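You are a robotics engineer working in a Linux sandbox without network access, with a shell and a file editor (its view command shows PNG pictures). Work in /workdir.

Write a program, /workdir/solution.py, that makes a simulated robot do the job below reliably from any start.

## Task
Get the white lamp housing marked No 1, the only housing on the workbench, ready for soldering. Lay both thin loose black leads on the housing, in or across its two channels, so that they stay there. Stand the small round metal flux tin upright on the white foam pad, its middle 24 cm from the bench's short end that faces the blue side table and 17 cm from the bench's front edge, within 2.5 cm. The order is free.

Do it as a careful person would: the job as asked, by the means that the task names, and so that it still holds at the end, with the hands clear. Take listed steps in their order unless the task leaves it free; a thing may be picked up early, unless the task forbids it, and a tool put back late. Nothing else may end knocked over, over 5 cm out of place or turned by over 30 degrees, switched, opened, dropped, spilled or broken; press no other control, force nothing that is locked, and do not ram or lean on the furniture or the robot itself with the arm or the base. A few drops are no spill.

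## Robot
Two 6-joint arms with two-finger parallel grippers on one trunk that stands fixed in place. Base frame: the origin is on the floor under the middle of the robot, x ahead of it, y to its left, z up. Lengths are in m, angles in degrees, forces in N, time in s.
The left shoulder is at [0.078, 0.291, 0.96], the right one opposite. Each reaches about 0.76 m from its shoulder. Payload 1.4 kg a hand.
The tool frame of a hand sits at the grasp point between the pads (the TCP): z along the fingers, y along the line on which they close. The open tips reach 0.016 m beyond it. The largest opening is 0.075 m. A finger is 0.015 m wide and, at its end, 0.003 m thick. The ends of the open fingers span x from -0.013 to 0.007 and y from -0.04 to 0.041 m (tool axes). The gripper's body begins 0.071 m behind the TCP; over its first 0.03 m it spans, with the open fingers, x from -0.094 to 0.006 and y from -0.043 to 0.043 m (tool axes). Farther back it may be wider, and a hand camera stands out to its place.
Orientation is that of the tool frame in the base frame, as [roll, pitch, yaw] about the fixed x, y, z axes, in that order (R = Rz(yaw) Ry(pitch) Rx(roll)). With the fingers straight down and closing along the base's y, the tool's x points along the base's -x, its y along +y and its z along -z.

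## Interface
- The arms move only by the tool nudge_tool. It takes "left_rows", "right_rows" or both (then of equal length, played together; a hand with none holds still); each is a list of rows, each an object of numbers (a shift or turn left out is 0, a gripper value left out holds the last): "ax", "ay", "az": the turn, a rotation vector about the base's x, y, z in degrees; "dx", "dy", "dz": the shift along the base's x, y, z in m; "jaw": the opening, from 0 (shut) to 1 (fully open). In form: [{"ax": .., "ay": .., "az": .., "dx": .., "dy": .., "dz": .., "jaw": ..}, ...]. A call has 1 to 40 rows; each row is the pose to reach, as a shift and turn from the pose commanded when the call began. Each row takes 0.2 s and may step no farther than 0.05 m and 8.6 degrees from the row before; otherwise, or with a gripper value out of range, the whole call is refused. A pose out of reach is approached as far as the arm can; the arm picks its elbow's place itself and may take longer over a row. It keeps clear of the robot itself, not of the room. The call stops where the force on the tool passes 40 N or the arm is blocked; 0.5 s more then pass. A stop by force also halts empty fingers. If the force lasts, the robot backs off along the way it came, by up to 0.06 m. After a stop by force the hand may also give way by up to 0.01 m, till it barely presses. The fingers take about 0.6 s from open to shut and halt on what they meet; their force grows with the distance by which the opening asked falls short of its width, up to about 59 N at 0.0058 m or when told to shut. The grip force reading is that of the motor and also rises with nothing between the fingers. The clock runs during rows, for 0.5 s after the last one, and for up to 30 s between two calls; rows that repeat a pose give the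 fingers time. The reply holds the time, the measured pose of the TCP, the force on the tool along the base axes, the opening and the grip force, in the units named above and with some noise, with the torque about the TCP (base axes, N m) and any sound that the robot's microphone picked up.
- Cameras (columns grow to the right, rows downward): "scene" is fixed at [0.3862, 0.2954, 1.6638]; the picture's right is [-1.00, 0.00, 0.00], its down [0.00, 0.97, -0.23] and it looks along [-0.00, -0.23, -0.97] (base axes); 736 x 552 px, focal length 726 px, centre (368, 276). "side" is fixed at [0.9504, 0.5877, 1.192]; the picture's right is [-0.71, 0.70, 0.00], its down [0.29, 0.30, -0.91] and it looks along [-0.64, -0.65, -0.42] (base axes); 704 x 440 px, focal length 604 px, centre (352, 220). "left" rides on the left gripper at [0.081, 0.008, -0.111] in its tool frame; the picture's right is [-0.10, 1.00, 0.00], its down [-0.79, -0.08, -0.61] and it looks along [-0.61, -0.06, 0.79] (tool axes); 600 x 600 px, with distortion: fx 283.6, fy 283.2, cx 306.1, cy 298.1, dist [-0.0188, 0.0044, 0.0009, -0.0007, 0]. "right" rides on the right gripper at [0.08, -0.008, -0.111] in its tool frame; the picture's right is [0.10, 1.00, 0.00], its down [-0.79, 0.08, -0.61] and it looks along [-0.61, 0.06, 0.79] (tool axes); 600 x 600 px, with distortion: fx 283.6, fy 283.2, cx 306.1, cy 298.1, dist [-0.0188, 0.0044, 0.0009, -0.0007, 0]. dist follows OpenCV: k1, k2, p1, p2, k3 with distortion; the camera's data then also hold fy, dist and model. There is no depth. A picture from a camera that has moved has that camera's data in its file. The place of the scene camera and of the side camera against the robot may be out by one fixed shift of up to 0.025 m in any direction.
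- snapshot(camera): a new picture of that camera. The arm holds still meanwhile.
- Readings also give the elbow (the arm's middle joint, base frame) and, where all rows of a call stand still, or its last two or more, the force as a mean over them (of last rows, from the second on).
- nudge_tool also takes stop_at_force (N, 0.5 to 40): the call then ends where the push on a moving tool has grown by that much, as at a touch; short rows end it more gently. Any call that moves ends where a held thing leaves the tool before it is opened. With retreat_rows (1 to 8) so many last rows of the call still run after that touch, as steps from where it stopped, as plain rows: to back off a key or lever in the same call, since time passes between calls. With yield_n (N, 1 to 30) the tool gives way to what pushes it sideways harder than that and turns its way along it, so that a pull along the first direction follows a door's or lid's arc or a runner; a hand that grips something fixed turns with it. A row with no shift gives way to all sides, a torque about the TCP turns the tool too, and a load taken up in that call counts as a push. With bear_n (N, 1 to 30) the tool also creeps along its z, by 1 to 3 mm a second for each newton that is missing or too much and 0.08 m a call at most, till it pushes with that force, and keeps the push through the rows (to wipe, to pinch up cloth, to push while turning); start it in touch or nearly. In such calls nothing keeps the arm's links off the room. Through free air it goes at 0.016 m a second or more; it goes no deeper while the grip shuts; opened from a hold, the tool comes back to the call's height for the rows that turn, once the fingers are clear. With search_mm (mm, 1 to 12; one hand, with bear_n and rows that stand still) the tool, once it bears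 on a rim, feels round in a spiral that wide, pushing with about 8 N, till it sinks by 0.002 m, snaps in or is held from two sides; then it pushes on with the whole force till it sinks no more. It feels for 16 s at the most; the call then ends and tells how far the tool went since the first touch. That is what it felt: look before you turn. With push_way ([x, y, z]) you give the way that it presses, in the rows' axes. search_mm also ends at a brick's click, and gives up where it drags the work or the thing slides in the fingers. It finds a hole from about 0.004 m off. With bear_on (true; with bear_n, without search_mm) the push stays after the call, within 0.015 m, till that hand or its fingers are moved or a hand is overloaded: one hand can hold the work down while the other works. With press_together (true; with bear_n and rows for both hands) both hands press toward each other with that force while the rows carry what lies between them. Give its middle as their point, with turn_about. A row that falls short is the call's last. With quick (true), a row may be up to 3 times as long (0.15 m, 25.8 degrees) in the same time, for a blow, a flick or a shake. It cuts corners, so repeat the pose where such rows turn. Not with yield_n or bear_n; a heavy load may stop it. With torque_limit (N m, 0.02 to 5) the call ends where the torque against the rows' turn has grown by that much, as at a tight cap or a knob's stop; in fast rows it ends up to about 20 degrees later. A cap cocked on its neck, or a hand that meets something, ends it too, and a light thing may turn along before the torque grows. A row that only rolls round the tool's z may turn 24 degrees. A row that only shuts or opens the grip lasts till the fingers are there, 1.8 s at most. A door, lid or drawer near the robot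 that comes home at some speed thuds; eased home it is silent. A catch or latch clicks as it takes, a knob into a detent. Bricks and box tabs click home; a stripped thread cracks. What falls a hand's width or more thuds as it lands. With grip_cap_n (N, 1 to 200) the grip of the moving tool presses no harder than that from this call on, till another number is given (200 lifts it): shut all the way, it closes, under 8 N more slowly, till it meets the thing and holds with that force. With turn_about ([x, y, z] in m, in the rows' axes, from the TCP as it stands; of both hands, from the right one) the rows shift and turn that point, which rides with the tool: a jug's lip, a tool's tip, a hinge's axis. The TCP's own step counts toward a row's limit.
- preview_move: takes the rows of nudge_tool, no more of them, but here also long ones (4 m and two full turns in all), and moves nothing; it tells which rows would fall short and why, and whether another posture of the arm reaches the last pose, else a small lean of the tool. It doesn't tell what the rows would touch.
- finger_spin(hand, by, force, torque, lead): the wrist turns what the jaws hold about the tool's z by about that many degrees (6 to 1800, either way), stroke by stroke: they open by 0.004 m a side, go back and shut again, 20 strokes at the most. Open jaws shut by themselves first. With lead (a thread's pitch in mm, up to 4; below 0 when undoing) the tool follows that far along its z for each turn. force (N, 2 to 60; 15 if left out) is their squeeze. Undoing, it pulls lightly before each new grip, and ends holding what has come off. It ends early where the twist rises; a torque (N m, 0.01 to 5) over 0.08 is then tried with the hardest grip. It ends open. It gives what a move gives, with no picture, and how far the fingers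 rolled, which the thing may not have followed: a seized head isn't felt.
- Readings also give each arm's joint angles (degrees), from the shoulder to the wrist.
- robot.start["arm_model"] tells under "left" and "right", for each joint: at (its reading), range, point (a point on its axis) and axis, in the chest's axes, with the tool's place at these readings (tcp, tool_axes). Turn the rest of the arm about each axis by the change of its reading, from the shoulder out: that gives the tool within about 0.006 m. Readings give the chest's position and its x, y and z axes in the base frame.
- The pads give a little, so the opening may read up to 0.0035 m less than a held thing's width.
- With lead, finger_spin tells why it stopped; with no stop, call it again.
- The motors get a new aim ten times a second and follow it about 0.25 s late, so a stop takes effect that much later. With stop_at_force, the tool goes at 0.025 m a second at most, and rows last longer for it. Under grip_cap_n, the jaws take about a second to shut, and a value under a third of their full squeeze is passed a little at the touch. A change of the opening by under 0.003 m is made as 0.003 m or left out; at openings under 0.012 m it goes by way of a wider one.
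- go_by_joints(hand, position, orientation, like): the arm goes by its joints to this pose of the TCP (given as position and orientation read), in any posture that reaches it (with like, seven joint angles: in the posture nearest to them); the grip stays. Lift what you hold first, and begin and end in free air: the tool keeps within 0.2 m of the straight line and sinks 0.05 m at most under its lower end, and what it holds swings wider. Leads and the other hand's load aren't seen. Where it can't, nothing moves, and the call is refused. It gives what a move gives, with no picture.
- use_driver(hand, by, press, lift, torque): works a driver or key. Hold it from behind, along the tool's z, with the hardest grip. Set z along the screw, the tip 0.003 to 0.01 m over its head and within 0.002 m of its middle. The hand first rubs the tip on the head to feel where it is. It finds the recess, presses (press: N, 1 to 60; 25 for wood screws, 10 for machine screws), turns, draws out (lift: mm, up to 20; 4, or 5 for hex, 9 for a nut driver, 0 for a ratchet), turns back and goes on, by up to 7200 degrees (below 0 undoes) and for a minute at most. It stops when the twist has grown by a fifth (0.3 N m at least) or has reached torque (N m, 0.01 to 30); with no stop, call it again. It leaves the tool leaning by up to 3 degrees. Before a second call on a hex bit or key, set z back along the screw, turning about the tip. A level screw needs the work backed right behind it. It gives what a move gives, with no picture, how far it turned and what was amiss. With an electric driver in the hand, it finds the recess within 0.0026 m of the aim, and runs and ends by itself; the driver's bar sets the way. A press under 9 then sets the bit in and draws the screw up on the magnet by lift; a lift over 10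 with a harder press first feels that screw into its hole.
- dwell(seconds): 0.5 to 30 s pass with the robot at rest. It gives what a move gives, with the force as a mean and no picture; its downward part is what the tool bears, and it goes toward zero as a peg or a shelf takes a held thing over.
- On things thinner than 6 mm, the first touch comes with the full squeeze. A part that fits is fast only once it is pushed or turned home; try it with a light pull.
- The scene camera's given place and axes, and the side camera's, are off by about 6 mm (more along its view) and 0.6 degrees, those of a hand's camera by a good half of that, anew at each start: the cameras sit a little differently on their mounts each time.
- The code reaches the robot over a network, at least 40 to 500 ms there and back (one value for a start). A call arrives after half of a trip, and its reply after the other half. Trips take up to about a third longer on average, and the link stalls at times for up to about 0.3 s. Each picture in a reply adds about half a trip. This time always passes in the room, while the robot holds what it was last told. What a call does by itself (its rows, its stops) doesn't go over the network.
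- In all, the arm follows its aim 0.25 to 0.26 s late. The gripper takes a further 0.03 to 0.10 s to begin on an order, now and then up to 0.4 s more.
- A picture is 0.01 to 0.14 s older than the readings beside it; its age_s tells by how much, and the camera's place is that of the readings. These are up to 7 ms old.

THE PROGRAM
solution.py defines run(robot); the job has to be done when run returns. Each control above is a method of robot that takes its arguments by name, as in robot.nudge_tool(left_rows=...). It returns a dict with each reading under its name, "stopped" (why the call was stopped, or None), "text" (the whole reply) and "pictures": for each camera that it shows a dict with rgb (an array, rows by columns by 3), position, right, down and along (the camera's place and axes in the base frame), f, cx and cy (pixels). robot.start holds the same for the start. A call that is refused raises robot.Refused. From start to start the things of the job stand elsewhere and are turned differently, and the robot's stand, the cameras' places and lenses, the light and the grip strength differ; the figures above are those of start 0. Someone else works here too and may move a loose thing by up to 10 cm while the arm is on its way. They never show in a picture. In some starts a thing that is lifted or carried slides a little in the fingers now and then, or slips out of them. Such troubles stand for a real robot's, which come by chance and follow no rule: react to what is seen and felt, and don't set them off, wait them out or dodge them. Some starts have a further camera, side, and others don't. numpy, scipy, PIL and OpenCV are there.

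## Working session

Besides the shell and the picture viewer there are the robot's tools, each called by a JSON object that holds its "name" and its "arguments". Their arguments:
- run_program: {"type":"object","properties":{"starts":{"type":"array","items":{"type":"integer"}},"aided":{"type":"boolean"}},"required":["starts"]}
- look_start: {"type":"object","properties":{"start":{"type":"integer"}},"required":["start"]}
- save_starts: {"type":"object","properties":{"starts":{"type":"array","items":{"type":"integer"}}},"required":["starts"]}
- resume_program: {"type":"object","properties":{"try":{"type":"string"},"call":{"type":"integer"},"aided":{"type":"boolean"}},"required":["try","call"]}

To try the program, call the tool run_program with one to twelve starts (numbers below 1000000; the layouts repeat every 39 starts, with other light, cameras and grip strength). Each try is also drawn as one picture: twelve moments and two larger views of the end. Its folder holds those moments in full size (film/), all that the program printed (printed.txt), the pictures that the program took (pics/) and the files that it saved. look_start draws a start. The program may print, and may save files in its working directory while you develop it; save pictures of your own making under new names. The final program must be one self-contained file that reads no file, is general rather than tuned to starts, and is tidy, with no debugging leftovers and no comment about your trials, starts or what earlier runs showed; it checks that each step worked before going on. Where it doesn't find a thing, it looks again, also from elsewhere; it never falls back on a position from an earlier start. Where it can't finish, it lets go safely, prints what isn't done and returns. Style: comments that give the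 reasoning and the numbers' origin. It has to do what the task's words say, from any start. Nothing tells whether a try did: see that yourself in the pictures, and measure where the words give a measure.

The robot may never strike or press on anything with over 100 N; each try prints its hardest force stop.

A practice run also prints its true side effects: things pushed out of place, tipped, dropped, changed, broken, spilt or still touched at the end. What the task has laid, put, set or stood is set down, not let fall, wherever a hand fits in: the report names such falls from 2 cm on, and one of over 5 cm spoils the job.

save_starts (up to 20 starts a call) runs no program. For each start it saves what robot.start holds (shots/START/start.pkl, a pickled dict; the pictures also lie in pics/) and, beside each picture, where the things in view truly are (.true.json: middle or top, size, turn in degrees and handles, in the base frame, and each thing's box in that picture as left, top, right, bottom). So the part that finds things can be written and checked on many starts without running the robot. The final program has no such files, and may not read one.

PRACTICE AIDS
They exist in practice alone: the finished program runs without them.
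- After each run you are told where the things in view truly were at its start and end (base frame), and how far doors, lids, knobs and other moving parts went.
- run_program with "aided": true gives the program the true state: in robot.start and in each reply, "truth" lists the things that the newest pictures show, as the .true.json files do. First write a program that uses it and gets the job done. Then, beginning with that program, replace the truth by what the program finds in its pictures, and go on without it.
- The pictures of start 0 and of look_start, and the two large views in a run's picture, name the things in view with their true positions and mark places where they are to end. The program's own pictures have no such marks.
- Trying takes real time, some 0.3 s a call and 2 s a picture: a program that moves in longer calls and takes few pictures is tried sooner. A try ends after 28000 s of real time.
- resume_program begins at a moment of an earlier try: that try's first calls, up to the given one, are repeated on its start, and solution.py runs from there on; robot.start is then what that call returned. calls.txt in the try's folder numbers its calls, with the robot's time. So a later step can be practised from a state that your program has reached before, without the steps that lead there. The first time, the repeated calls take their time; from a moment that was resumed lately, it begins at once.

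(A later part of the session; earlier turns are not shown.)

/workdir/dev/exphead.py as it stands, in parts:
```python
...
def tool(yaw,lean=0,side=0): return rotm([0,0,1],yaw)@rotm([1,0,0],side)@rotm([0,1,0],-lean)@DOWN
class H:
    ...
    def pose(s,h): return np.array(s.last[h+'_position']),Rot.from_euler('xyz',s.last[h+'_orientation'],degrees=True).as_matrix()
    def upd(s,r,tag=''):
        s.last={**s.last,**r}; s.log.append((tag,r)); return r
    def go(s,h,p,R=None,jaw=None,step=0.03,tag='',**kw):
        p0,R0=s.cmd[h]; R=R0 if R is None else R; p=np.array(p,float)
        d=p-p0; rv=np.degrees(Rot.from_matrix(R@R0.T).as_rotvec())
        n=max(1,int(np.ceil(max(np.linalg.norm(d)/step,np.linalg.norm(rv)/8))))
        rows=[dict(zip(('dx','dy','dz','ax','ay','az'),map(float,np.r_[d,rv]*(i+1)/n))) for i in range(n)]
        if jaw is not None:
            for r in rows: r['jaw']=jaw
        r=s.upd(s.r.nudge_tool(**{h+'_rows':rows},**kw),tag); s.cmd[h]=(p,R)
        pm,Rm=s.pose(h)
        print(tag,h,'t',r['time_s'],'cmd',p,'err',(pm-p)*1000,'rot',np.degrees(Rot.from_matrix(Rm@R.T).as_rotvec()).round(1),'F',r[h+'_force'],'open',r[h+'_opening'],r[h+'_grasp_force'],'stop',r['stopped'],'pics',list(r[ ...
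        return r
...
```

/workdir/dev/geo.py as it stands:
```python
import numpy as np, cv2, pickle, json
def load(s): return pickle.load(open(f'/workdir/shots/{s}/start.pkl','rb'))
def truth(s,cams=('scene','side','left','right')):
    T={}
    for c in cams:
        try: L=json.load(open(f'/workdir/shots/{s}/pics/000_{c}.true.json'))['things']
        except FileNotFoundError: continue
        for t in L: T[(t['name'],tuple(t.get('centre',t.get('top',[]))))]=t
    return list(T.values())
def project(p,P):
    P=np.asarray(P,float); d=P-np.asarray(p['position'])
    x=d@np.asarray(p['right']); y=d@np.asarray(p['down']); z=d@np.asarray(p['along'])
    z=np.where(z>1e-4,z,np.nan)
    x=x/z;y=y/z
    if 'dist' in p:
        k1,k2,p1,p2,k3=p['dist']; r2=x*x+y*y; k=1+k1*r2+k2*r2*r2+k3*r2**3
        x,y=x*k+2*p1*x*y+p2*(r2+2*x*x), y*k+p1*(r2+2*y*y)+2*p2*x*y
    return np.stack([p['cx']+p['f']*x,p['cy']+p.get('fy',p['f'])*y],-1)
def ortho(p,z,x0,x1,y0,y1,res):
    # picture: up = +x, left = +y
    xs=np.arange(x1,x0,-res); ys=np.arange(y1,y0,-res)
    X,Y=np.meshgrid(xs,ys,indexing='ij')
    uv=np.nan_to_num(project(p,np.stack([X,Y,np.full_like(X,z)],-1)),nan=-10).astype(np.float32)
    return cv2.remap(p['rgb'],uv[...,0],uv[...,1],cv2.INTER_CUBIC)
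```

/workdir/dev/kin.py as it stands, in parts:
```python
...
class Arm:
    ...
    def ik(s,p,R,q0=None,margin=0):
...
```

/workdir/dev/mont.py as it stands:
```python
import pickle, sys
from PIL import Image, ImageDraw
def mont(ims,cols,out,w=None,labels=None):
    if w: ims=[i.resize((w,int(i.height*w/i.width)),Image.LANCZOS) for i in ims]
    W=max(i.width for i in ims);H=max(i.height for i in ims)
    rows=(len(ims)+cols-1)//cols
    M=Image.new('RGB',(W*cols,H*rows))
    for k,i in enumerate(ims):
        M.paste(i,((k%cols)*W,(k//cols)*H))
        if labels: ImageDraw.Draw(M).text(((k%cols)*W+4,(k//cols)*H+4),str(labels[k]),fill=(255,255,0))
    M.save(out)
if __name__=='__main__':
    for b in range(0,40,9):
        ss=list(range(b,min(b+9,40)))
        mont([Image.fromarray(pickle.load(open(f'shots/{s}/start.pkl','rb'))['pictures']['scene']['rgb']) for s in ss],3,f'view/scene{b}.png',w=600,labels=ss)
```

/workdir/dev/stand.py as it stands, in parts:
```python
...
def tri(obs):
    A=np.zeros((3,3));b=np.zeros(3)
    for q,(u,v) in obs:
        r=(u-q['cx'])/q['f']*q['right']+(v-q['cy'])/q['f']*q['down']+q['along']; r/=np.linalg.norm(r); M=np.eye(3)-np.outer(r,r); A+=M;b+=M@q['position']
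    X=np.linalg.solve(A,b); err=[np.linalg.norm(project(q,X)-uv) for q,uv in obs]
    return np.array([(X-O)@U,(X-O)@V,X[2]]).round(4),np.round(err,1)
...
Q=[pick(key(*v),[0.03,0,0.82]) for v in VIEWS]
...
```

View /workdir/view/a.png

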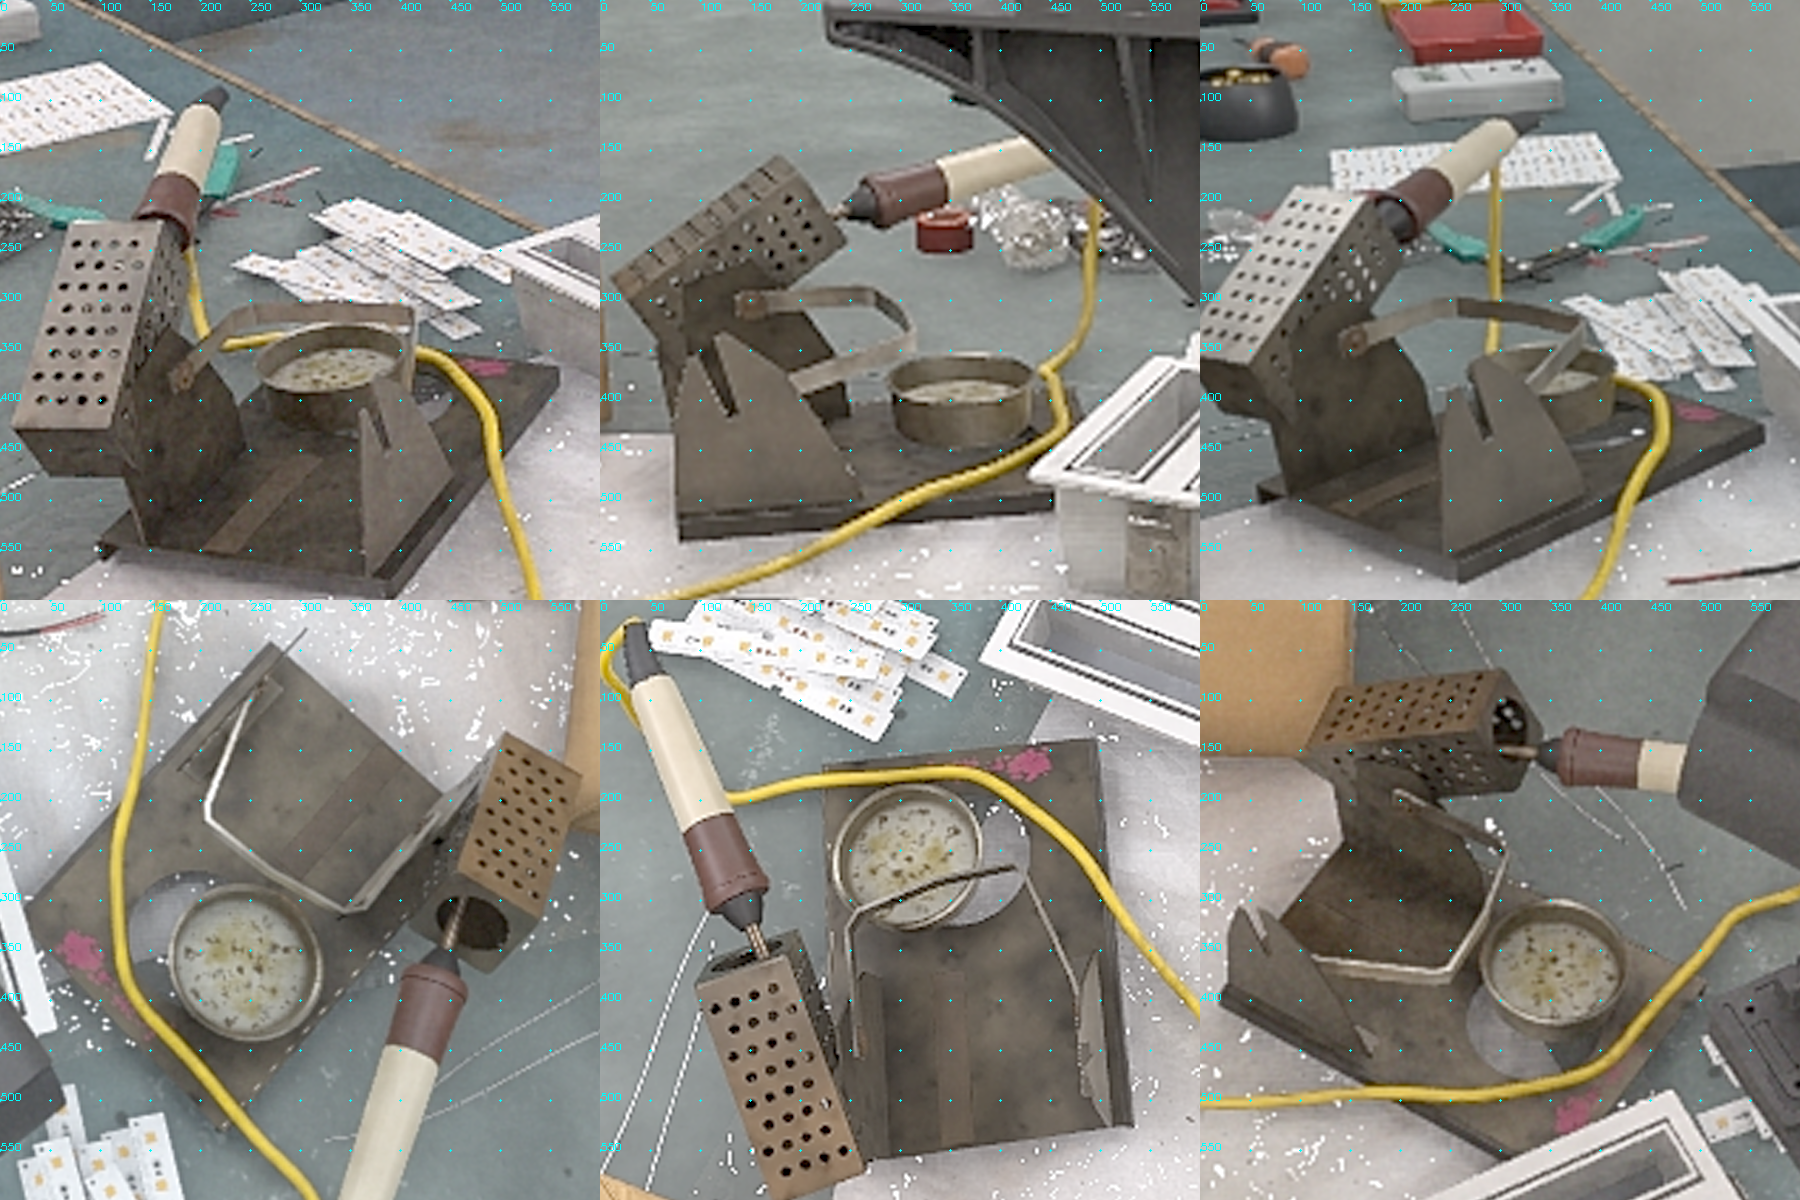

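```bash
cd /workdir; cat > dev/stand2.py <<'E'
import sys; sys.path.insert(0,'dev')
from stand import *
pts={
'bail_left_corner':{0:(412,316),1:(312,340),2:(382,326),3:(207,220),4:(422,268),5:(250,377)},
'bail_right_corner':{0:(247,314),1:(270,295),2:(258,307),3:(352,312),4:(250,312),5:(307,252)},
'bail_mid':{1:(300,315),3:(270,277),4:(335,284)},
'bail_right_pivot':{0:(182,378),1:(148,304),2:(152,337),4:(255,445),5:(198,195)},
'bail_left_pivot':{3:(258,88),4:(480,420)},
'cheek_left_top':{0:(372,385),1:(122,333),2:(280,362),5:(48,307)},
'cheek_left_front':{0:(447,468),1:(262,498),2:(385,492),5:(178,455)},
'cheek_left_back':{0:(365,575),1:(80,510),2:(245,552),5:(30,385)},
'plate_nl':{0:(558,368),2:(565,425),3:(27,305),4:(495,142)},
'plate_nr':{3:(228,528),4:(222,160),5:(502,385)},
'plate_fl':{0:(388,583),2:(258,560),3:(270,42),4:(532,525)},
'holder_top_l':{0:(165,222),1:(205,180),2:(168,192),3:(483,277),4:(183,352),5:(278,110)},
'holder_top_r':{0:(73,222),1:(178,155),2:(98,186),3:(552,305),4:(98,388),5:(295,68)},
'holder_back_l':{0:(108,428),2:(42,372),3:(503,135),4:(264,572),5:(108,152)},
'collar_front':{1:(270,200),3:(437,372),4:(135,287),5:(365,155)},
'collar_back':{1:(342,185),3:(410,453),4:(108,220),5:(438,163)},
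'handle_end':{0:(200,112),2:(300,130),4:(48,78)},
'iron_end':{0:(220,93),2:(335,120),4:(35,25)},
'flux':{0:(338,378),3:(246,360),4:(307,262),5:(352,370)},
'cable_a':{3:(122,380),4:(365,175),5:(410,460),1:(458,410),2:(462,405)},
'cable_low':{0:(203,340),2:(293,360),5:(535,310),1:(487,325)},
}
for k,v in pts.items(): print(k,*tri([(Q[i],uv) for i,uv in v.items()]))
E
python3 dev/stand2.py
```

```text
[ 0.00945906 -0.00105688  0.77824039]
1.0231783836367578
bail_left_corner [0.0281 0.0484 0.8186] [ 4.   5.   4.   3.3 12.1  8.9]
bail_right_corner [ 0.0387 -0.0199  0.8179] [ 5.   6.3  8.   7.6 17.4  9.9]
bail_mid [0.0287 0.0149 0.8193] [7.4 0.6 8.1]
bail_right_pivot [ 0.0925 -0.0207  0.8173] [ 9.9  4.4  1.7 15.  13.7]
bail_left_pivot [0.0896 0.0697 0.8145] [1.8 1.9]
cheek_left_top [0.1097 0.0716 0.8327] [ 5.4  7.4  9.  11.6]
cheek_left_front [0.0526 0.0667 0.7584] [7.6 6.6 4.9 8. ]
cheek_left_back [0.1285 0.0686 0.7587] [1.5 0.2 0.9 1.9]
plate_nl [-0.0439  0.081   0.7604] [ 2.9  4.7 10.6 12.8]
plate_nr [-0.054  -0.0413  0.7722] [5.9 4.6 6. ]
plate_fl [0.1282 0.0793 0.7583] [ 5.3  6.1  4.3 11. ]
holder_top_l [ 0.0661 -0.0375  0.8704] [14.2 11.7  5.8 18.6 18.5 22. ]
holder_top_r [ 0.0758 -0.0669  0.8712] [ 6.   3.9  4.7 15.  17.7  7.1]
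holder_back_l [ 0.1423 -0.0196  0.8196] [ 1.9 10.5  5.8 13.9  5.8]
collar_front [ 0.0331 -0.0555  0.8545] [12.9  8.5 18.4  5.2]
collar_back [ 0.0021 -0.0663  0.8565] [10.   5.7 13.2  8.5]
handle_end [-0.0646 -0.0925  0.8615] [1.4 6.8 9.1]
iron_end [-0.0911 -0.0977  0.8605] [0.6 5.  6.2]
flux [ 0.0039 -0.0043  0.7741] [11.9  6.4 12.   7.9]
cable_a [-0.0371  0.0231  0.7674] [15.4  8.8 16.9 13.6 23.4]
cable_low [-0.0517 -0.0962  0.7569] [16.  16.7 19.4 43.6]
```

```bash
cd /workdir; cat > dev/stand3.py <<'E'
import sys,io,contextlib; sys.path.insert(0,'dev')
with contextlib.redirect_stdout(io.StringIO()): from stand2 import *
from scipy.optimize import least_squares
from scipy.spatial.transform import Rotation as Rot
names=list(pts)
X0=np.array([tri([(Q[i],uv) for i,uv in pts[k].items()])[0] for k in names])
def cam(i,x):
    q=dict(Q[i]); R=Rot.from_rotvec(x[3:]).as_matrix(); q.update(position=q['position']+x[:3],right=R@q['right'],down=R@q['down'],along=R@q['along']); return q
def res(x):
    c=x[:36].reshape(6,6); X=x[36:].reshape(-1,3); r=[]
    qs=[cam(i,c[i]) for i in range(6)]
    for k,n in enumerate(names):
        for i,uv in pts[n].items(): r+=list((project(qs[i],W(X[k]))-uv)/2)
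        if n.startswith('plate_') or n.startswith('cheek_left_f') or n.startswith('cheek_left_b'): r.append((X[k,2]-0.772)/0.0005)
        if n=='flux': r+=list(X[k,:2]/0.0005)
    r+=list((c/[0.02,0.02,0.02,0.01,0.01,0.01]).ravel())
    return np.array(r)
s=least_squares(res,np.r_[np.zeros(36),X0.ravel()],loss='soft_l1',x_scale=0.01)
c=s.x[:36].reshape(6,6); X=s.x[36:].reshape(-1,3); Q2=[cam(i,c[i]) for i in range(6)]
if __name__=='__main__':
  print((c*[1000,1000,1000,57,57,57]).round(1))
  for k,n in enumerate(names): print(n,X[k].round(4),[round(float(np.linalg.norm(project(Q2[i],W(X[k]))-uv)),1) for i,uv in pts[n].items()])
E
python3 dev/stand3.py
```

```text
[[-10.2  -3.4  10.8  -0.1  -0.1   0. ]
 [-20.6  -2.5  15.7   0.4  -0.4   0.5]
 [-10.  -10.5  -4.8  -0.8   0.2   0.1]
 [ -9.9  -1.2   2.2   0.2  -0.3  -0.5]
 [  2.4 -14.8   1.    1.    0.4  -0.1]
 [-11.3  12.3  -8.7  -0.5  -0.7  -0.5]]
bail_left_corner [0.0231 0.0523 0.8301] [0.6, 0.4, 5.5, 1.2, 7.5, 3.7]
bail_right_corner [ 0.034  -0.0154  0.8295] [0.5, 2.8, 5.4, 0.7, 2.6, 0.6]
bail_mid [0.0248 0.0187 0.8293] [2.1, 5.9, 3.6]
bail_right_pivot [ 0.0879 -0.0145  0.8299] [4.5, 1.5, 2.3, 3.5, 5.5]
bail_left_pivot [0.0871 0.0718 0.8139] [1.8, 1.8]
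cheek_left_top [0.1039 0.0757 0.8443] [1.9, 11.0, 7.6, 6.0]
cheek_left_front [0.0476 0.0719 0.7718] [6.7, 6.2, 1.9, 4.4]
cheek_left_back [0.1223 0.0729 0.7719] [1.7, 1.7, 1.4, 4.0]
plate_nl [-0.0466  0.0845  0.7729] [1.5, 2.1, 4.8, 1.1]
plate_nr [-0.0572 -0.0384  0.7719] [4.1, 0.9, 3.3]
plate_fl [0.1238 0.0826 0.7719] [2.3, 2.0, 2.9, 3.8]
holder_top_l [ 0.0598 -0.0314  0.8807] [5.7, 4.8, 2.8, 22.2, 3.5, 16.6]
holder_top_r [ 0.0703 -0.0617  0.8823] [0.7, 2.1, 0.9, 10.0, 0.8, 1.9]
holder_back_l [ 0.1364 -0.0154  0.8303] [6.1, 6.0, 0.6, 3.0, 0.9]
collar_front [ 0.0284 -0.051   0.8626] [4.9, 2.2, 6.1, 1.2]
collar_back [-0.0023 -0.0619  0.8644] [1.5, 2.5, 1.4, 2.9]
handle_end [-0.0601 -0.0823  0.8781] [0.8, 1.7, 2.3]
iron_end [-0.0856 -0.0873  0.8775] [0.3, 0.2, 0.3]
flux [ 0.     -0.      0.7839] [4.8, 0.8, 1.0, 1.6]
cable_a [-0.0403  0.0289  0.7831] [11.6, 9.9, 11.6, 4.9, 22.1]
cable_low [-0.0492 -0.0872  0.768 ] [10.8, 0.5, 7.5, 57.6]
```

```bash
cd /workdir; cat > dev/search.py <<'E'
import sys; sys.path.insert(0,'dev')
from geo import *; from kin import *
from scipy.spatial import cKDTree
np.set_printoptions(precision=3,suppress=True,linewidth=170)
cp=np.array([0.081,0.008,-0.111]); r_,d_,a_=np.array([[-0.0981,0.9952,0],[-0.7873,-0.0776,-0.6117],[-0.6088,-0.06,0.7911]])
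if __name__=='__main__':
  for n,(u,v) in dict(tipL=(237,268),tipR=(390,257),outL=(113,405),outR=(547,410),inL=(243,398),inR=(402,395),midL=(205,310),midR=(440,307)).items():
    r=(u-306.1)/283.6*r_+(v-298.1)/283.2*d_+a_; print(n,cp+r*(0.006-cp[0])/r[0])
def box(lo,hi,st=0.004):
    g=[np.linspace(a,b,max(2,int(np.ceil((b-a)/st))+1)) for a,b in zip(lo,hi)]; P=np.stack(np.meshgrid(*g,indexing='ij'),-1).reshape(-1,3)
    return P[((P==lo)|(P==hi)).any(1)]
def gripper(op):
    P=[]
    for z in np.arange(0.016,-0.0601,-0.003):
        xb=np.interp(-z,[-0.016,0.03,0.047],[-0.008,-0.06,-0.098]); th=np.interp(-z,[-0.016,0.0,0.02,0.047],[0.003,0.009,0.019,0.034])
        for x in np.linspace(xb,0.006,max(3,int((0.006-xb)/0.004))):
            for y in np.linspace(0,th,max(2,int(th/0.005)+1)): P+=[(x,op/2+y,z),(x,-op/2-y,z)]
    P=[np.array(P),box([-0.098,-0.045,-0.085],[0.006,0.045,-0.058]),box([-0.098,-0.03,-0.19],[-0.014,0.03,-0.085],0.006),box([-0.014,-0.012,-0.116],[0.07,0.012,-0.106]),box([0.067,-0.02,-0.126],[0.096,0.02,-0.096])]
    return np.vstack(P)
def line(pts,r):
    pts=np.array(pts,float); o=[]
    for a,b in zip(pts,pts[1:]): o.append(np.linspace(a,b,int(np.linalg.norm(b-a)/0.003)+2))
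    o=np.vstack(o); return np.c_[o,np.full(len(o),r)]
def tri3(a,b,c):
    a,b,c=map(np.array,(a,b,c)); return np.vstack([line([a+(c-a)*t,b+(c-b)*t],0.001) for t in np.linspace(0,1,20)])
a=np.radians(33); U=np.array([np.cos(a),np.sin(a),0]); V=np.array([-np.sin(a),np.cos(a),0]); O=np.array([0.582,-0.109,0])
def W(P): P=np.array(P,float); P[:,:3]=O+P[:,:1]*U+P[:,1:2]*V+P[:,2:3]*[0,0,1]; return P
OB=dict(bail=W(line([(0.088,-0.015,0.83),(0.034,-0.015,0.83),(0.025,0.019,0.83),(0.023,0.052,0.83),(0.087,0.072,0.815)],0.004)),
 cheeks=W(np.vstack([tri3((0.048,0.073,0.772),(0.122,0.073,0.772),(0.1,0.075,0.848)),tri3((0.045,-0.018,0.772),(0.122,-0.018,0.772),(0.09,-0.018,0.86))])),
 holder=W(line([(0.068,-0.043,0.862),(0.135,-0.027,0.82)],0.024)),
 iron=W(line([(0.05,-0.045,0.86),(0.028,-0.051,0.863),(-0.06,-0.082,0.876),(-0.088,-0.089,0.879)],0.013)),
 cable=np.vstack([W(line([(-0.088,-0.089,0.875),(-0.06,-0.09,0.80),(-0.05,-0.087,0.77)],0.004)),line([(0.59,-0.21,0.77),(0.563,-0.16,0.776),(0.545,-0.125,0.778),(0.537,-0.105,0.778),(0.539,-0.08,0.778),(0.548,-0.05,0.778),(0.57,-0.005,0.775),(0.6,0.055,0.768)],0.0035)]),
 housing=np.c_[box([0.394,-0.121,0.76],[0.497,0.021,0.812]),np.zeros(len(box([0.394,-0.121,0.76],[0.497,0.021,0.812])))])
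TR={k:cKDTree(v[:,:3]) for k,v in OB.items()}
def clear(G):
    o={}
    for k,t in TR.items():
        d,i=t.query(G,distance_upper_bound=0.06); ok=np.isfinite(d); o[k]=(d[ok]-OB[k][i[ok],3]).min() if ok.any() else 0.06
    return o
if __name__=='__main__':
    tin=np.array([0.582,-0.109,0.795]); res=[]
    for mode,op,off in (('outer',0.075,0),('rimL',0.016,0.0315),('rimR',0.016,-0.0315)):
        G0=gripper(op); tips=G0[G0[:,2]>0.0159]
        print(mode,'rows yaw, cols lean 0..60')
        for yaw in range(-180,180,15):
            row=[]
            for lean in range(-10,61,10):
                R=tool(yaw,lean); tipc=tin+R[:,1]*off-[0,0,0.012 if mode=='outer' else 0.005]
                p=tipc-R@[-0.001,0,0.016 if mode!='outer' else 0.012]; c=clear(p+G0@R.T); k=min(c,key=c.get); row.append(f'{c[k]*1000:4.0f}{k[:2]}')
            print(f'{yaw:5d}',' '.join(row))
E
python3 dev/search.py
```

```text
tipL [ 0.006 -0.036  0.017]
tipR [0.006 0.043 0.015]
outL [ 0.006 -0.061 -0.061]
outR [ 0.006  0.064 -0.07 ]
inL [ 0.006 -0.019 -0.061]
inR [ 0.006  0.029 -0.063]
midL [ 0.006 -0.044 -0.016]
midR [ 0.006  0.053 -0.026]
outer rows yaw, cols lean 0..60
 -180   -2ba   -3ba   -8ho  -11ir  -15ho  -18ho  -20ho  -22ho
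 -165    3ba   -4ba   -7ho  -11ir  -20ho  -23ho  -22ho  -23ho
 -150    1ir   -0ir   -5ir  -10ir  -16ho  -23ho  -16ho  -20ho
 -135   -3ca   -4ca   -6ir  -13ir  -12ho  -13ho  -13ho  -13ho
 -120   -8ir  -12ir  -10ir  -12ir  -12ir  -12ir  -13ho  -19ho
 -105  -12ir  -12ir  -12ho  -12ir  -14ho  -17ho  -18ho  -18ho
  -90  -12ir  -12ir  -13ho  -14ho  -15ho  -15ho  -12ho   -7ho
  -75  -12ir  -14ho  -17ho  -17ho  -17ho  -13ho   -6ho   -3ba
  -60  -13ho  -18ho  -22ho  -23ho  -20ho   -8ho   -3ba   -3ba
  -45  -17ho  -23ho  -23ho  -23ho  -11ho   -3ba   -3ba   -3ba
  -30  -22ho  -23ho  -22ho  -18ho  -11ir   -3ba   -4ba   -3ba
  -15  -23ho  -23ho  -18ho  -12ir  -12ir   -6ir   -3ba   -3ba
    0  -22ho  -23ho  -18ho  -12ir  -12ir  -11ir   -4ir   -2ba
   15  -22ho  -23ho  -18ho  -12ir  -12ir  -12ir  -11ir   -4ir
   30  -22ho  -22ho  -23ho  -17ho  -12ir  -12ir  -12ir  -12ir
   45  -23ho  -23ho  -22ho  -22ho  -13ir  -12ir  -12ir  -12ir
   60  -19ho  -22ho  -23ho  -23ho  -20ho  -13ir  -12ir  -12ir
   75  -12ho  -14ho  -17ho  -18ho  -18ho  -13ho  -12ir  -12ir
   90  -11ho  -12ho  -13ho  -14ho  -15ho  -15ho  -12ir  -12ir
  105   -3ba   -8ho  -12ho  -12ho  -14ho  -17ho  -17ho  -17ho
  120   -3ba   -3ba   -4ho  -11ho  -11ir  -12ho  -16ho  -22ho
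  135   -3ca   -3ba   -2ba   -3ba  -12ir  -12ir  -12ir  -12ir
  150   -3ba   -3ba   -3ba   -3ba  -11ir  -17ho  -18ho  -21ho
  165   -3ba   -4ba   -6ho   -8ir  -12ir  -12ir  -20ho  -22ho
rimL rows yaw, cols lean 0..60
 -180    4ir   -8ir  -12ir  -11ir  -12ir  -14ho  -17ho  -20ho
 -165  -12ir  -12ir  -11ir  -12ir  -12ir  -16ho  -19ho  -22ho
 -150  -12ir  -11ir  -12ir  -12ir  -12ir  -22ho  -23ho  -23ho
 -135  -12ir  -12ir  -12ir  -12ir  -17ho  -23ho  -22ho  -22ho
 -120  -13ir  -13ir  -12ir  -17ho  -22ho  -22ho  -23ho  -23ho
 -105  -12ir  -13ir  -22ho  -22ho  -23ho  -20ho  -20ho  -16ho
  -90  -16ho  -19ho  -19ho  -17ho  -17ho  -14ho  -10ho   -5ho
  -75  -22ho  -21ho  -19ho  -19ho  -15ho  -10ho   -3ba   -3ba
  -60  -23ho  -22ho  -23ho  -21ho  -15ho   -3ba   -3ba   -3ba
  -45  -23ho  -23ho  -23ho  -18ho   -3ho   -0ba   -3ba   -3ba
  -30  -23ho  -23ho  -22ho  -10ho   -3ba   -3ba   -3ba   -3ba
  -15  -23ho  -23ho  -21ho   -5ir   -3ba   -3ba   -3ba   -3ba
    0  -24ho  -24ho  -20ho   -3ba   -2ba   -3ba   -3ba   -2ba
   15  -23ho  -22ho  -13ho   -3ba   -3ba   -3ba   -0ba    1ho
   30   -7ho   -3ba   -3ba   -3ba   -1ba    6ba    8ho    2ho
   45   -3ba   -3ba   -3ba   -2ba    6ba    9ca    8ca    2ho
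   60   -4ba   -3ba   -3ba   -0ba    6ca    5ca    5ca    2ho
   75   -3ba   -3ba   -4ba    5ba    5ca    4ca    4ca   -4ir
   90   -3ba   -3ba   -7ir  -12ir  -11ir   -5ir   -6ir  -11ir
  105   -1ba    3ba   -7ir  -12ir  -12ir  -12ir  -12ir  -12ir
  120    7ca    9ca    0ir    2ir   -9ir  -12ir  -12ir  -12ir
  135    8ca    9ca    9ca    7ca   -8ir  -12ir  -12ir  -12ir
  150    8ca   10ca   11ca   -4ir  -12ir  -11ir  -12ir  -11ir
  165   10ca    9ir   -5ir  -11ir  -11ir  -13ho  -15ho  -15ho
rimR rows yaw, cols lean 0..60
 -180   -3ba   -3ba   -4ba   -3ba   -8ho  -17ho  -18ho  -22ho
 -165    2ba   -3ba   -2ba   -3ba   -8ho  -23ho  -21ho  -20ho
 -150    9ho    9ba    2ba   -4ba   -3ba   -3ba   -4ba   -3ba
 -135    8ho   11ca   10ba    2ba   -2ba   -3ba   -3ba   -3ba
 -120    8ca    9ca   10ca    3ba   -3ba   -3ba   -3ba   -3ba
 -105   -9ir   -5ir    1ir    4ba   -3ba   -3ba   -3ba   -3ba
  -90  -12ir  -13ir  -12ir   -0ir   -0ba   -3ba   -3ba   -4ba
  -75  -12ir  -12ir  -12ir   -6ir    5ba   -2ba   -2ba   -3ba
  -60  -12ir  -11ir  -12ir   -8ir    5ca    2ho    1ho    1ho
  -45  -11ir  -12ir  -13ir  -10ir    5ca    1ho    0ho    1ho
  -30  -11ir  -13ir  -12ir  -12ir   -4ir    1ho    0ho    1ho
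  -15  -16ho  -15ho  -12ir  -12ir  -11ir   -1ir    1ho    0ho
    0  -22ho  -23ho  -20ho  -12ir  -12ir  -10ir    0ir    1ho
   15  -23ho  -22ho  -21ho  -12ir  -12ir  -12ir  -10ir   -2ir
   30  -23ho  -22ho  -23ho  -12ir  -12ir  -12ir  -12ir  -12ir
   45  -23ho  -23ho  -23ho  -18ho  -12ir  -12ir  -12ir  -13ir
   60  -23ho  -22ho  -22ho  -23ho  -14ho  -13ir  -13ir  -13ir
   75  -23ho  -22ho  -20ho  -19ho  -15ho  -13ir  -12ir  -12ir
   90  -17ho  -20ho  -19ho  -17ho  -17ho  -14ho  -12ir  -12ir
  105   -3ba  -11ho  -22ho  -22ho  -21ho  -19ho  -19ho  -15ho
  120   -3ba   -3ba   -6ho  -19ho  -23ho  -22ho  -23ho  -22ho
  135   -3ba   -4ba    1ba   -3ho  -18ho  -23ho  -22ho  -23ho
  150   -3ba   -3ba   -3ba   -3ba   -9ir  -23ho  -24ho  -23ho
  165   -3ba   -3ba   -3ba   -3ba   -8ir  -17ho  -20ho  -22ho
```

```bash
cd /workdir; cat dev/exphead.py > solution.py; sed -n '3,27p' dev/kin.py >> solution.py; cat >> solution.py <<'E'
def run(robot):
    h=H(robot); rng=np.random.default_rng(0); out=[]
    for hand,base,yaw,lean in (('left',[0.52,0.2,0.87],-10,15),('right',[0.50,-0.2,0.96],45,40)):
        A=Arm(robot.start['arm_model'][hand],np.array(robot.start['chest position']))
        if hand=='right': h.go('left',[0.35,0.45,1.0],tool(0,10))
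        h.go(hand,np.array(base)+[0,0,0.08],tool(yaw,lean))
        for k in range(24):
            amp=0.02 if k<12 else 0.006
            h.go(hand,np.array(base)+rng.uniform(-amp,amp,3),tool(yaw+rng.uniform(-200,200)*amp,lean+rng.uniform(-200,200)*amp))
            q=np.array(h.last[hand+'_joint angles'])[A.idx]
            qc,ok=A.ik(*h.cmd[hand],q); qm,ok2=A.ik(*h.pose(hand),q)
            out.append((hand,qc,q,qm))
            if k%6==5:
                h.upd(robot.dwell(seconds=2)); out.append((hand+'D',qc,np.array(h.last[hand+'_joint angles'])[A.idx],qm))
    pickle.dump(out,open('q.pkl','wb'))
    import sys; print('\n'*300)
E
sed -i "s/^        print(tag,h/        if 0: print(tag,h/; s/import sys; print.*//" solution.py
```

```text
(no output)
```

{"name": "run_program", "arguments": {"starts": [0,2]}}

```text
start 0: the program ran to its end; ended at 71 s after 59 calls; force stops 0; side effects: none; picture: runs/004_start0/film.png
truly, at the start (base frame, m): connector lead middle [0.565, 0.125, 0.767], turned 47.0 degrees; lamp housing middle [0.444, -0.05, 0.786], turned -88.0 degrees; connector lead middle [0.558, 0.222, 0.764], turned -4.0 degrees; flux tin middle [0.582, -0.109, 0.783], turned -70.0 degrees; white foam pad top [0.56, 0.21, 0.762], turned -90.0 degrees; led strip middle [0.443, -0.23, 0.761], turned -90.0 degrees; led strip middle [0.492, -0.196, 0.761], turned 87.0 degrees; led strip middle [0.478, -0.222, 0.762], turned -91.0 degrees; led strip middle [0.487, -0.217, 0.766], turned -90.0 degrees; led strip middle [0.452, -0.26, 0.763], turned 94.0 degrees; led strip middle [0.461, -0.261, 0.764], turned -88.0 degrees; led strip middle [0.478, -0.248, 0.766], turned -90.0 degrees; led strip middle [0.503, -0.221, 0.763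], turned 89.0 degrees; led strip middle [0.516, -0.219, 0.761], turned -90.0 degrees; led strip middle [0.526, -0.216, 0.763], turned -92.0 degrees; led strip middle [0.518, -0.231, 0.765], turned 106.0 degrees
truly, at the end (base frame, m): connector lead middle [0.565, 0.125, 0.767], turned 47.0 degrees; lamp housing middle [0.444, -0.05, 0.786], turned -88.0 degrees; connector lead middle [0.558, 0.222, 0.764], turned -4.0 degrees; flux tin middle [0.582, -0.109, 0.783], turned -70.0 degrees; white foam pad top [0.56, 0.21, 0.762], turned -90.0 degrees; soldering iron middle [0.626, -0.15, 0.861], turned 52.0 degrees; led strip middle [0.487, -0.217, 0.766], turned -90.0 degrees; led strip middle [0.503, -0.221, 0.763], turned 89.0 degrees; led strip middle [0.518, -0.231, 0.765], turned 106.0 degrees; led strip middle [0.492, -0.196, 0.761], turned 87.0 degrees; led strip middle [0.526, -0.216, 0.763], turned -92.0 degrees; led strip middle [0.478, -0.222, 0.762], turned -91.0 degrees; led strip middle [0.516, -0.219, 0.761], turned -90.0 degrees; led strip middle [0.478, -0.248, 0.766], turned -90.0 degrees; led strip middle [0.461, -0.261, 0.764], turned -88.0 degrees; led strip middle [0.443, -0.23, 0.761], turned -90.0 degrees

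start 2: the program ran to its end; ended at 84 s after 59 calls; force stops 0; side effects: none; picture: runs/004_start2/film.png
truly, at the start (base frame, m): connector lead middle [0.613, 0.072, 0.767], turned 66.0 degrees; lamp housing middle [0.494, -0.1, 0.786], turned -88.0 degrees; connector lead middle [0.542, 0.163, 0.764], turned -173.0 degrees; flux tin middle [0.632, -0.159, 0.783], turned -70.0 degrees; white foam pad top [0.61, 0.16, 0.762], turned -90.0 degrees; led strip middle [0.493, -0.28, 0.761], turned -90.0 degrees; led strip middle [0.528, -0.272, 0.762], turned -91.0 degrees; led strip middle [0.537, -0.267, 0.766], turned -90.0 degrees; led strip middle [0.502, -0.31, 0.763], turned 94.0 degrees; led strip middle [0.542, -0.246, 0.761], turned 87.0 degrees; led strip middle [0.511, -0.311, 0.764], turned -88.0 degrees; led strip middle [0.528, -0.298, 0.766], turned -90.0 degrees; led strip middle [0.552, -0.272, 0.763], turned 89.0 degrees; led strip middle [0.566, -0.269, 0.761], turned -90.0 degrees; led strip middle [0.568, -0.281, 0.765], turned 106.0 degrees; led strip middle [0.576, -0.266, 0.763], turned -92.0 degrees
truly, at the end (base frame, m): connector lead middle [0.613, 0.072, 0.767], turned 66.0 degrees; lamp housing middle [0.494, -0.1, 0.786], turned -88.0 degrees; connector lead middle [0.542, 0.163, 0.764], turned -173.0 degrees; flux tin middle [0.632, -0.159, 0.783], turned -70.0 degrees; white foam pad top [0.61, 0.16, 0.762], turned -90.0 degrees; soldering iron middle [0.676, -0.2, 0.861], turned 52.0 degrees; led strip middle [0.537, -0.267, 0.766], turned -90.0 degrees; led strip middle [0.542, -0.246, 0.761], turned 87.0 degrees; led strip middle [0.528, -0.272, 0.762], turned -91.0 degrees; led strip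 middle [0.493, -0.28, 0.761], turned -90.0 degrees; led strip middle [0.552, -0.272, 0.763], turned 89.0 degrees; led strip middle [0.528, -0.298, 0.766], turned -90.0 degrees; led strip middle [0.566, -0.269, 0.761], turned -90.0 degrees; led strip middle [0.576, -0.266, 0.763], turned -92.0 degrees; led strip middle [0.568, -0.281, 0.765], turned 106.0 degrees; led strip middle [0.511, -0.311, 0.764], turned -88.0 degrees
```

```bash
cd /workdir; python3 - <<'E'
import pickle,numpy as np
np.set_printoptions(precision=2,suppress=True,linewidth=170,floatmode='fixed')
for s in (0,2):
    o=pickle.load(open(f'runs/004_start{s}/q.pkl','rb'))
    for hand in ('left','right'):
        L=[x for x in o if x[0].startswith(hand)]
        dq=np.diff([x[2] for x in L],axis=0); e=np.array([x[1]-x[2] for x in L])[1:]
        D=np.array([x[0].endswith('D') for x in L])[1:]
        print(s,hand,'dwell drift',np.abs(dq[D]).max(0),'ik-read',np.abs([x[3]-x[2] for x in L]).max(0))
        for j in range(6):
            up=e[(dq[:,j]>0.15)&~D,j]; dn=e[(dq[:,j]<-0.15)&~D,j]
            print('  j',j,'up %.2f+-%.2f (%d) down %.2f+-%.2f (%d)'%(up.mean(),up.std(),len(up),dn.mean(),dn.std(),len(dn)), 'range %.2f %.2f'%(e[:,j].min(),e[:,j].max()))
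E
```

```text
0 left dwell drift [0.00 0.00 0.00 0.00 0.00 0.00] ik-read [0.06 0.18 0.27 0.16 0.07 0.08]
  j 0 up 0.20+-0.13 (8) down -0.20+-0.15 (7) range -0.36 0.34
  j 1 up 0.65+-0.30 (6) down -0.95+-0.37 (8) range -1.43 1.19
  j 2 up 0.24+-0.63 (8) down -0.40+-0.31 (11) range -1.25 1.19
  j 3 up 0.36+-0.27 (11) down -0.14+-0.29 (11) range -0.74 0.95
  j 4 up 0.08+-0.05 (4) down -0.23+-0.09 (6) range -0.36 0.32
  j 5 up 0.26+-0.10 (11) down -0.17+-0.14 (9) range -0.41 0.43
0 right dwell drift [0.10 0.00 0.00 0.30 0.00 0.00] ik-read [0.07 0.08 0.15 0.35 0.09 0.07]
  j 0 up 0.27+-0.12 (9) down -0.18+-0.14 (11) range -0.33 0.48
  j 1 up 0.45+-0.21 (8) down -0.69+-0.16 (8) range -1.07 0.79
  j 2 up 0.46+-0.30 (11) down -0.62+-0.17 (7) range -0.83 1.27
  j 3 up 0.44+-0.11 (9) down -0.47+-0.35 (14) range -1.20 0.63
  j 4 up 0.35+-0.22 (10) down -0.24+-0.15 (8) range -0.44 0.68
  j 5 up 0.26+-0.12 (11) down -0.31+-0.17 (11) range -0.53 0.44
2 left dwell drift [0.00 0.10 0.10 0.10 0.10 0.10] ik-read [0.08 0.13 0.23 0.16 0.07 0.08]
  j 0 up 0.19+-0.12 (8) down -0.10+-0.18 (7) range -0.28 0.40
  j 1 up 0.56+-0.32 (9) down -0.61+-0.34 (8) range -1.30 1.13
  j 2 up -0.06+-0.51 (9) down -0.43+-0.56 (11) range -1.37 0.57
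  j 3 up 0.25+-0.32 (11) down -0.10+-0.35 (11) range -0.52 0.76
  j 4 up 0.23+-0.12 (4) down -0.12+-0.08 (5) range -0.29 0.35
  j 5 up 0.28+-0.11 (11) down -0.26+-0.11 (8) range -0.40 0.42
2 right dwell drift [0.10 0.00 0.00 0.30 0.10 0.00] ik-read [0.07 0.09 0.15 0.31 0.08 0.10]
  j 0 up 0.16+-0.13 (9) down -0.24+-0.07 (10) range -0.33 0.34
  j 1 up 0.52+-0.11 (6) down -0.78+-0.19 (9) range -1.09 0.70
  j 2 up 0.46+-0.29 (11) down -0.49+-0.18 (8) range -0.82 1.13
  j 3 up 0.41+-0.21 (9) down -0.44+-0.26 (14) range -1.06 0.77
  j 4 up 0.37+-0.15 (10) down -0.43+-0.14 (7) range -0.70 0.55
  j 5 up 0.26+-0.21 (12) down -0.32+-0.12 (11) range -0.48 0.57
```

```bash
cd /workdir; cat > dev/exphead2.py <<'E'
import numpy as np, pickle
from scipy.spatial.transform import Rotation as Rot
np.set_printoptions(precision=4,suppress=True,linewidth=160)
def rotm(a,deg): return Rot.from_rotvec(np.array(a,float)*np.radians(deg)).as_matrix()
DOWN=np.diag([-1.,1,-1])
def tool(yaw,lean=0,side=0): return rotm([0,0,1],yaw)@rotm([1,0,0],side)@rotm([0,1,0],-lean)@DOWN
TIP=np.array([0.006,0,0.016])
class H:
    def __init__(s,robot):
        s.r=robot; s.last=robot.start; s.log=[]; s.f=open('log.txt','w')
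    def pose(s,h): return np.array(s.last[h+'_position']),Rot.from_euler('xyz',s.last[h+'_orientation'],degrees=True).as_matrix()
    def tip(s,h): p,R=s.pose(h); return p+R@TIP
    def upd(s,r,tag=''):
        s.last={**s.last,**r}; s.log.append((tag,s.last if r['pictures'] else r)); return r
    def go(s,h,tip,R=None,jaw=None,step=0.03,tag='',**kw):
        p0,R0=s.pose(h); R=R0 if R is None else R; p=np.array(tip,float)-R@TIP
        d=p-p0; rv=np.degrees(Rot.from_matrix(R@R0.T).as_rotvec())
        n=max(1,int(np.ceil(max(np.linalg.norm(d)/step,np.linalg.norm(rv)/8))))
        rows=[dict(zip(('dx','dy','dz','ax','ay','az'),map(float,np.r_[d,rv]*(i+1)/n))) for i in range(n)]
        if jaw is not None:
            for r in rows: r['jaw']=jaw
        r=s.upd(s.r.nudge_tool(**{h+'_rows':rows},**kw),tag); s.rep(h,tag,tip,R); return r
    def rep(s,h,tag,tip,R):
        r=s.last
        print(tag,h,'t',r['time_s'],'tip',s.tip(h),'err',((s.tip(h)-tip)*1000).round(1),'rot',np.degrees(Rot.from_matrix(s.pose(h)[1]@R.T).as_rotvec()).round(1),'F',r[h+'_force'],'open',r[h+'_opening'],r[h+'_grasp_force'],'stop',r['stopped'],file=s.f,flush=True)
    def jaw(s,h,j,n=1,tag='jaw',**kw):
        t=s.tip(h);R=s.pose(h)[1]; s.upd(s.r.nudge_tool(**{h+'_rows':[{'jaw':j}]*n},**kw),tag); s.rep(h,tag,t,R)
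    def snap(s,*cs):
        for c in cs: s.upd(s.r.snapshot(camera=c),c)
    def save(s): pickle.dump(s.log,open('log.pkl','wb'))
E
cat dev/exphead2.py > solution.py; cat >> solution.py <<'E'
def run(robot):
    h=H(robot)
    h.go('right',[0.30,-0.35,1.0],tool(0))
    for (x,y,yaw,yp) in ((0.545,0.230,0,-0.02),(0.555,0.120,24,-0.075)):
        R=tool(yaw,20)
        h.go('left',[x,y,0.88],R,jaw=0.35); h.snap('left')
        h.go('left',[x,y,0.81],R); h.snap('left')
        h.go('left',[x,y,0.78],R); h.snap('left')
        for k in range(5):
            t=h.tip('left'); h.go('left',[x,y,t[2]-0.006],R,tag='down')
        h.snap('left','side')
        h.jaw('left',0); h.snap('left')
        t=h.tip('left'); h.go('left',t+[0,0,0.04],R,tag='up'); h.snap('left','side')
        h.go('left',t+[0,0,0.10],R)
        R=tool(-10,20)
        h.go('left',[0.444,yp,0.86],R); h.snap('left','side')
        h.go('left',[0.444,yp,0.83],R); h.snap('left')
        for k in range(4):
            t=h.tip('left'); h.go('left',[0.444,yp,t[2]-0.006],R,tag='down')
        h.snap('left','side')
        h.jaw('left',0.2); h.go('left',[0.444,yp,0.89],R); h.snap('left','side')
    h.go('left',[0.35,0.45,0.95],tool(0,10))
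    R=tool(45,43); g=np.array([0.582,-0.109,0.795])+0.0315*R[:,1]; back=-np.array([0.707,0.707,0])
    h.go('right',g+0.05*back+[0,0,0.14],R,jaw=0.28); h.snap('right')
    h.go('right',g+0.03*back+[0,0,0.07],R); h.snap('right')
    h.go('right',g+0.01*back+[0,0,0.035],R); h.snap('right')
    h.go('right',g+[0,0,0.012],R); h.snap('right','side','scene')
    h.save()
E
```

```text
(no output)
```

{"name": "run_program", "arguments": {"starts": [0], "aided": true}}

```text
start 0: the program ran to its end; ended at 61 s after 80 calls; force stops 0; side effects: none; picture: runs/005_start0/film.png
truly, at the start (base frame, m): connector lead middle [0.565, 0.125, 0.767], turned 47.0 degrees; lamp housing middle [0.444, -0.05, 0.786], turned -88.0 degrees; connector lead middle [0.558, 0.222, 0.764], turned -4.0 degrees; flux tin middle [0.582, -0.109, 0.783], turned -70.0 degrees; white foam pad top [0.56, 0.21, 0.762], turned -90.0 degrees; led strip middle [0.443, -0.23, 0.761], turned -90.0 degrees; led strip middle [0.492, -0.196, 0.761], turned 87.0 degrees; led strip middle [0.478, -0.222, 0.762], turned -91.0 degrees; led strip middle [0.487, -0.217, 0.766], turned -90.0 degrees; led strip middle [0.452, -0.26, 0.763], turned 94.0 degrees; led strip middle [0.461, -0.261, 0.764], turned -88.0 degrees; led strip middle [0.478, -0.248, 0.766], turned -90.0 degrees; led strip middle [0.503, -0.221, 0.763], turned 89.0 degrees; led strip middle [0.516, -0.219, 0.761], turned -90.0 degrees; led strip middle [0.526, -0.216, 0.763], turned -92.0 degrees; led strip middle [0.518, -0.231, 0.765], turned 106.0 degrees
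truly, at the end (base frame, m): connector lead middle [0.453, -0.062, 0.812], turned 19.0 degrees; lamp housing middle [0.444, -0.05, 0.786], turned -88.0 degrees; connector lead middle [0.454, -0.029, 0.812], turned -13.0 degrees; flux tin middle [0.582, -0.109, 0.783], turned -70.0 degrees; white foam pad top [0.56, 0.21, 0.762], turned -90.0 degrees; soldering iron stand middle [0.617, -0.079, 0.821], turned -57.0 degrees; soldering iron middle [0.626, -0.15, 0.861], turned 52.0 degrees; led strip middle [0.492, -0.196, 0.761], turned 87.0 degrees; insulation scrap middle [0.624, -0.193, 0.761], turned -87.0 degrees; led strip middle [0.526, -0.216, 0.763], turned -92.0 degrees; led strip middle [0.516, -0.219, 0.761], turned -90.0 degrees; led strip middle [0.503, -0.221, 0.763], turned 89.0 degrees; led strip middle [0.487, -0.217, 0.766], turned -90.0 degrees; led strip middle [0.518, -0.231, 0.765], turned 106.0 degrees; led strip middle [0.478, -0.222, 0.762], turned -91.0 degrees; led strip middle [0.478, -0.248, 0.766], turned -90.0 degrees
truly, parts that move: wire stripper handle turns from 38 (shut) to 0 (open) degrees: -0 at the start, -0 to -0 on the way, -0 at the end
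```

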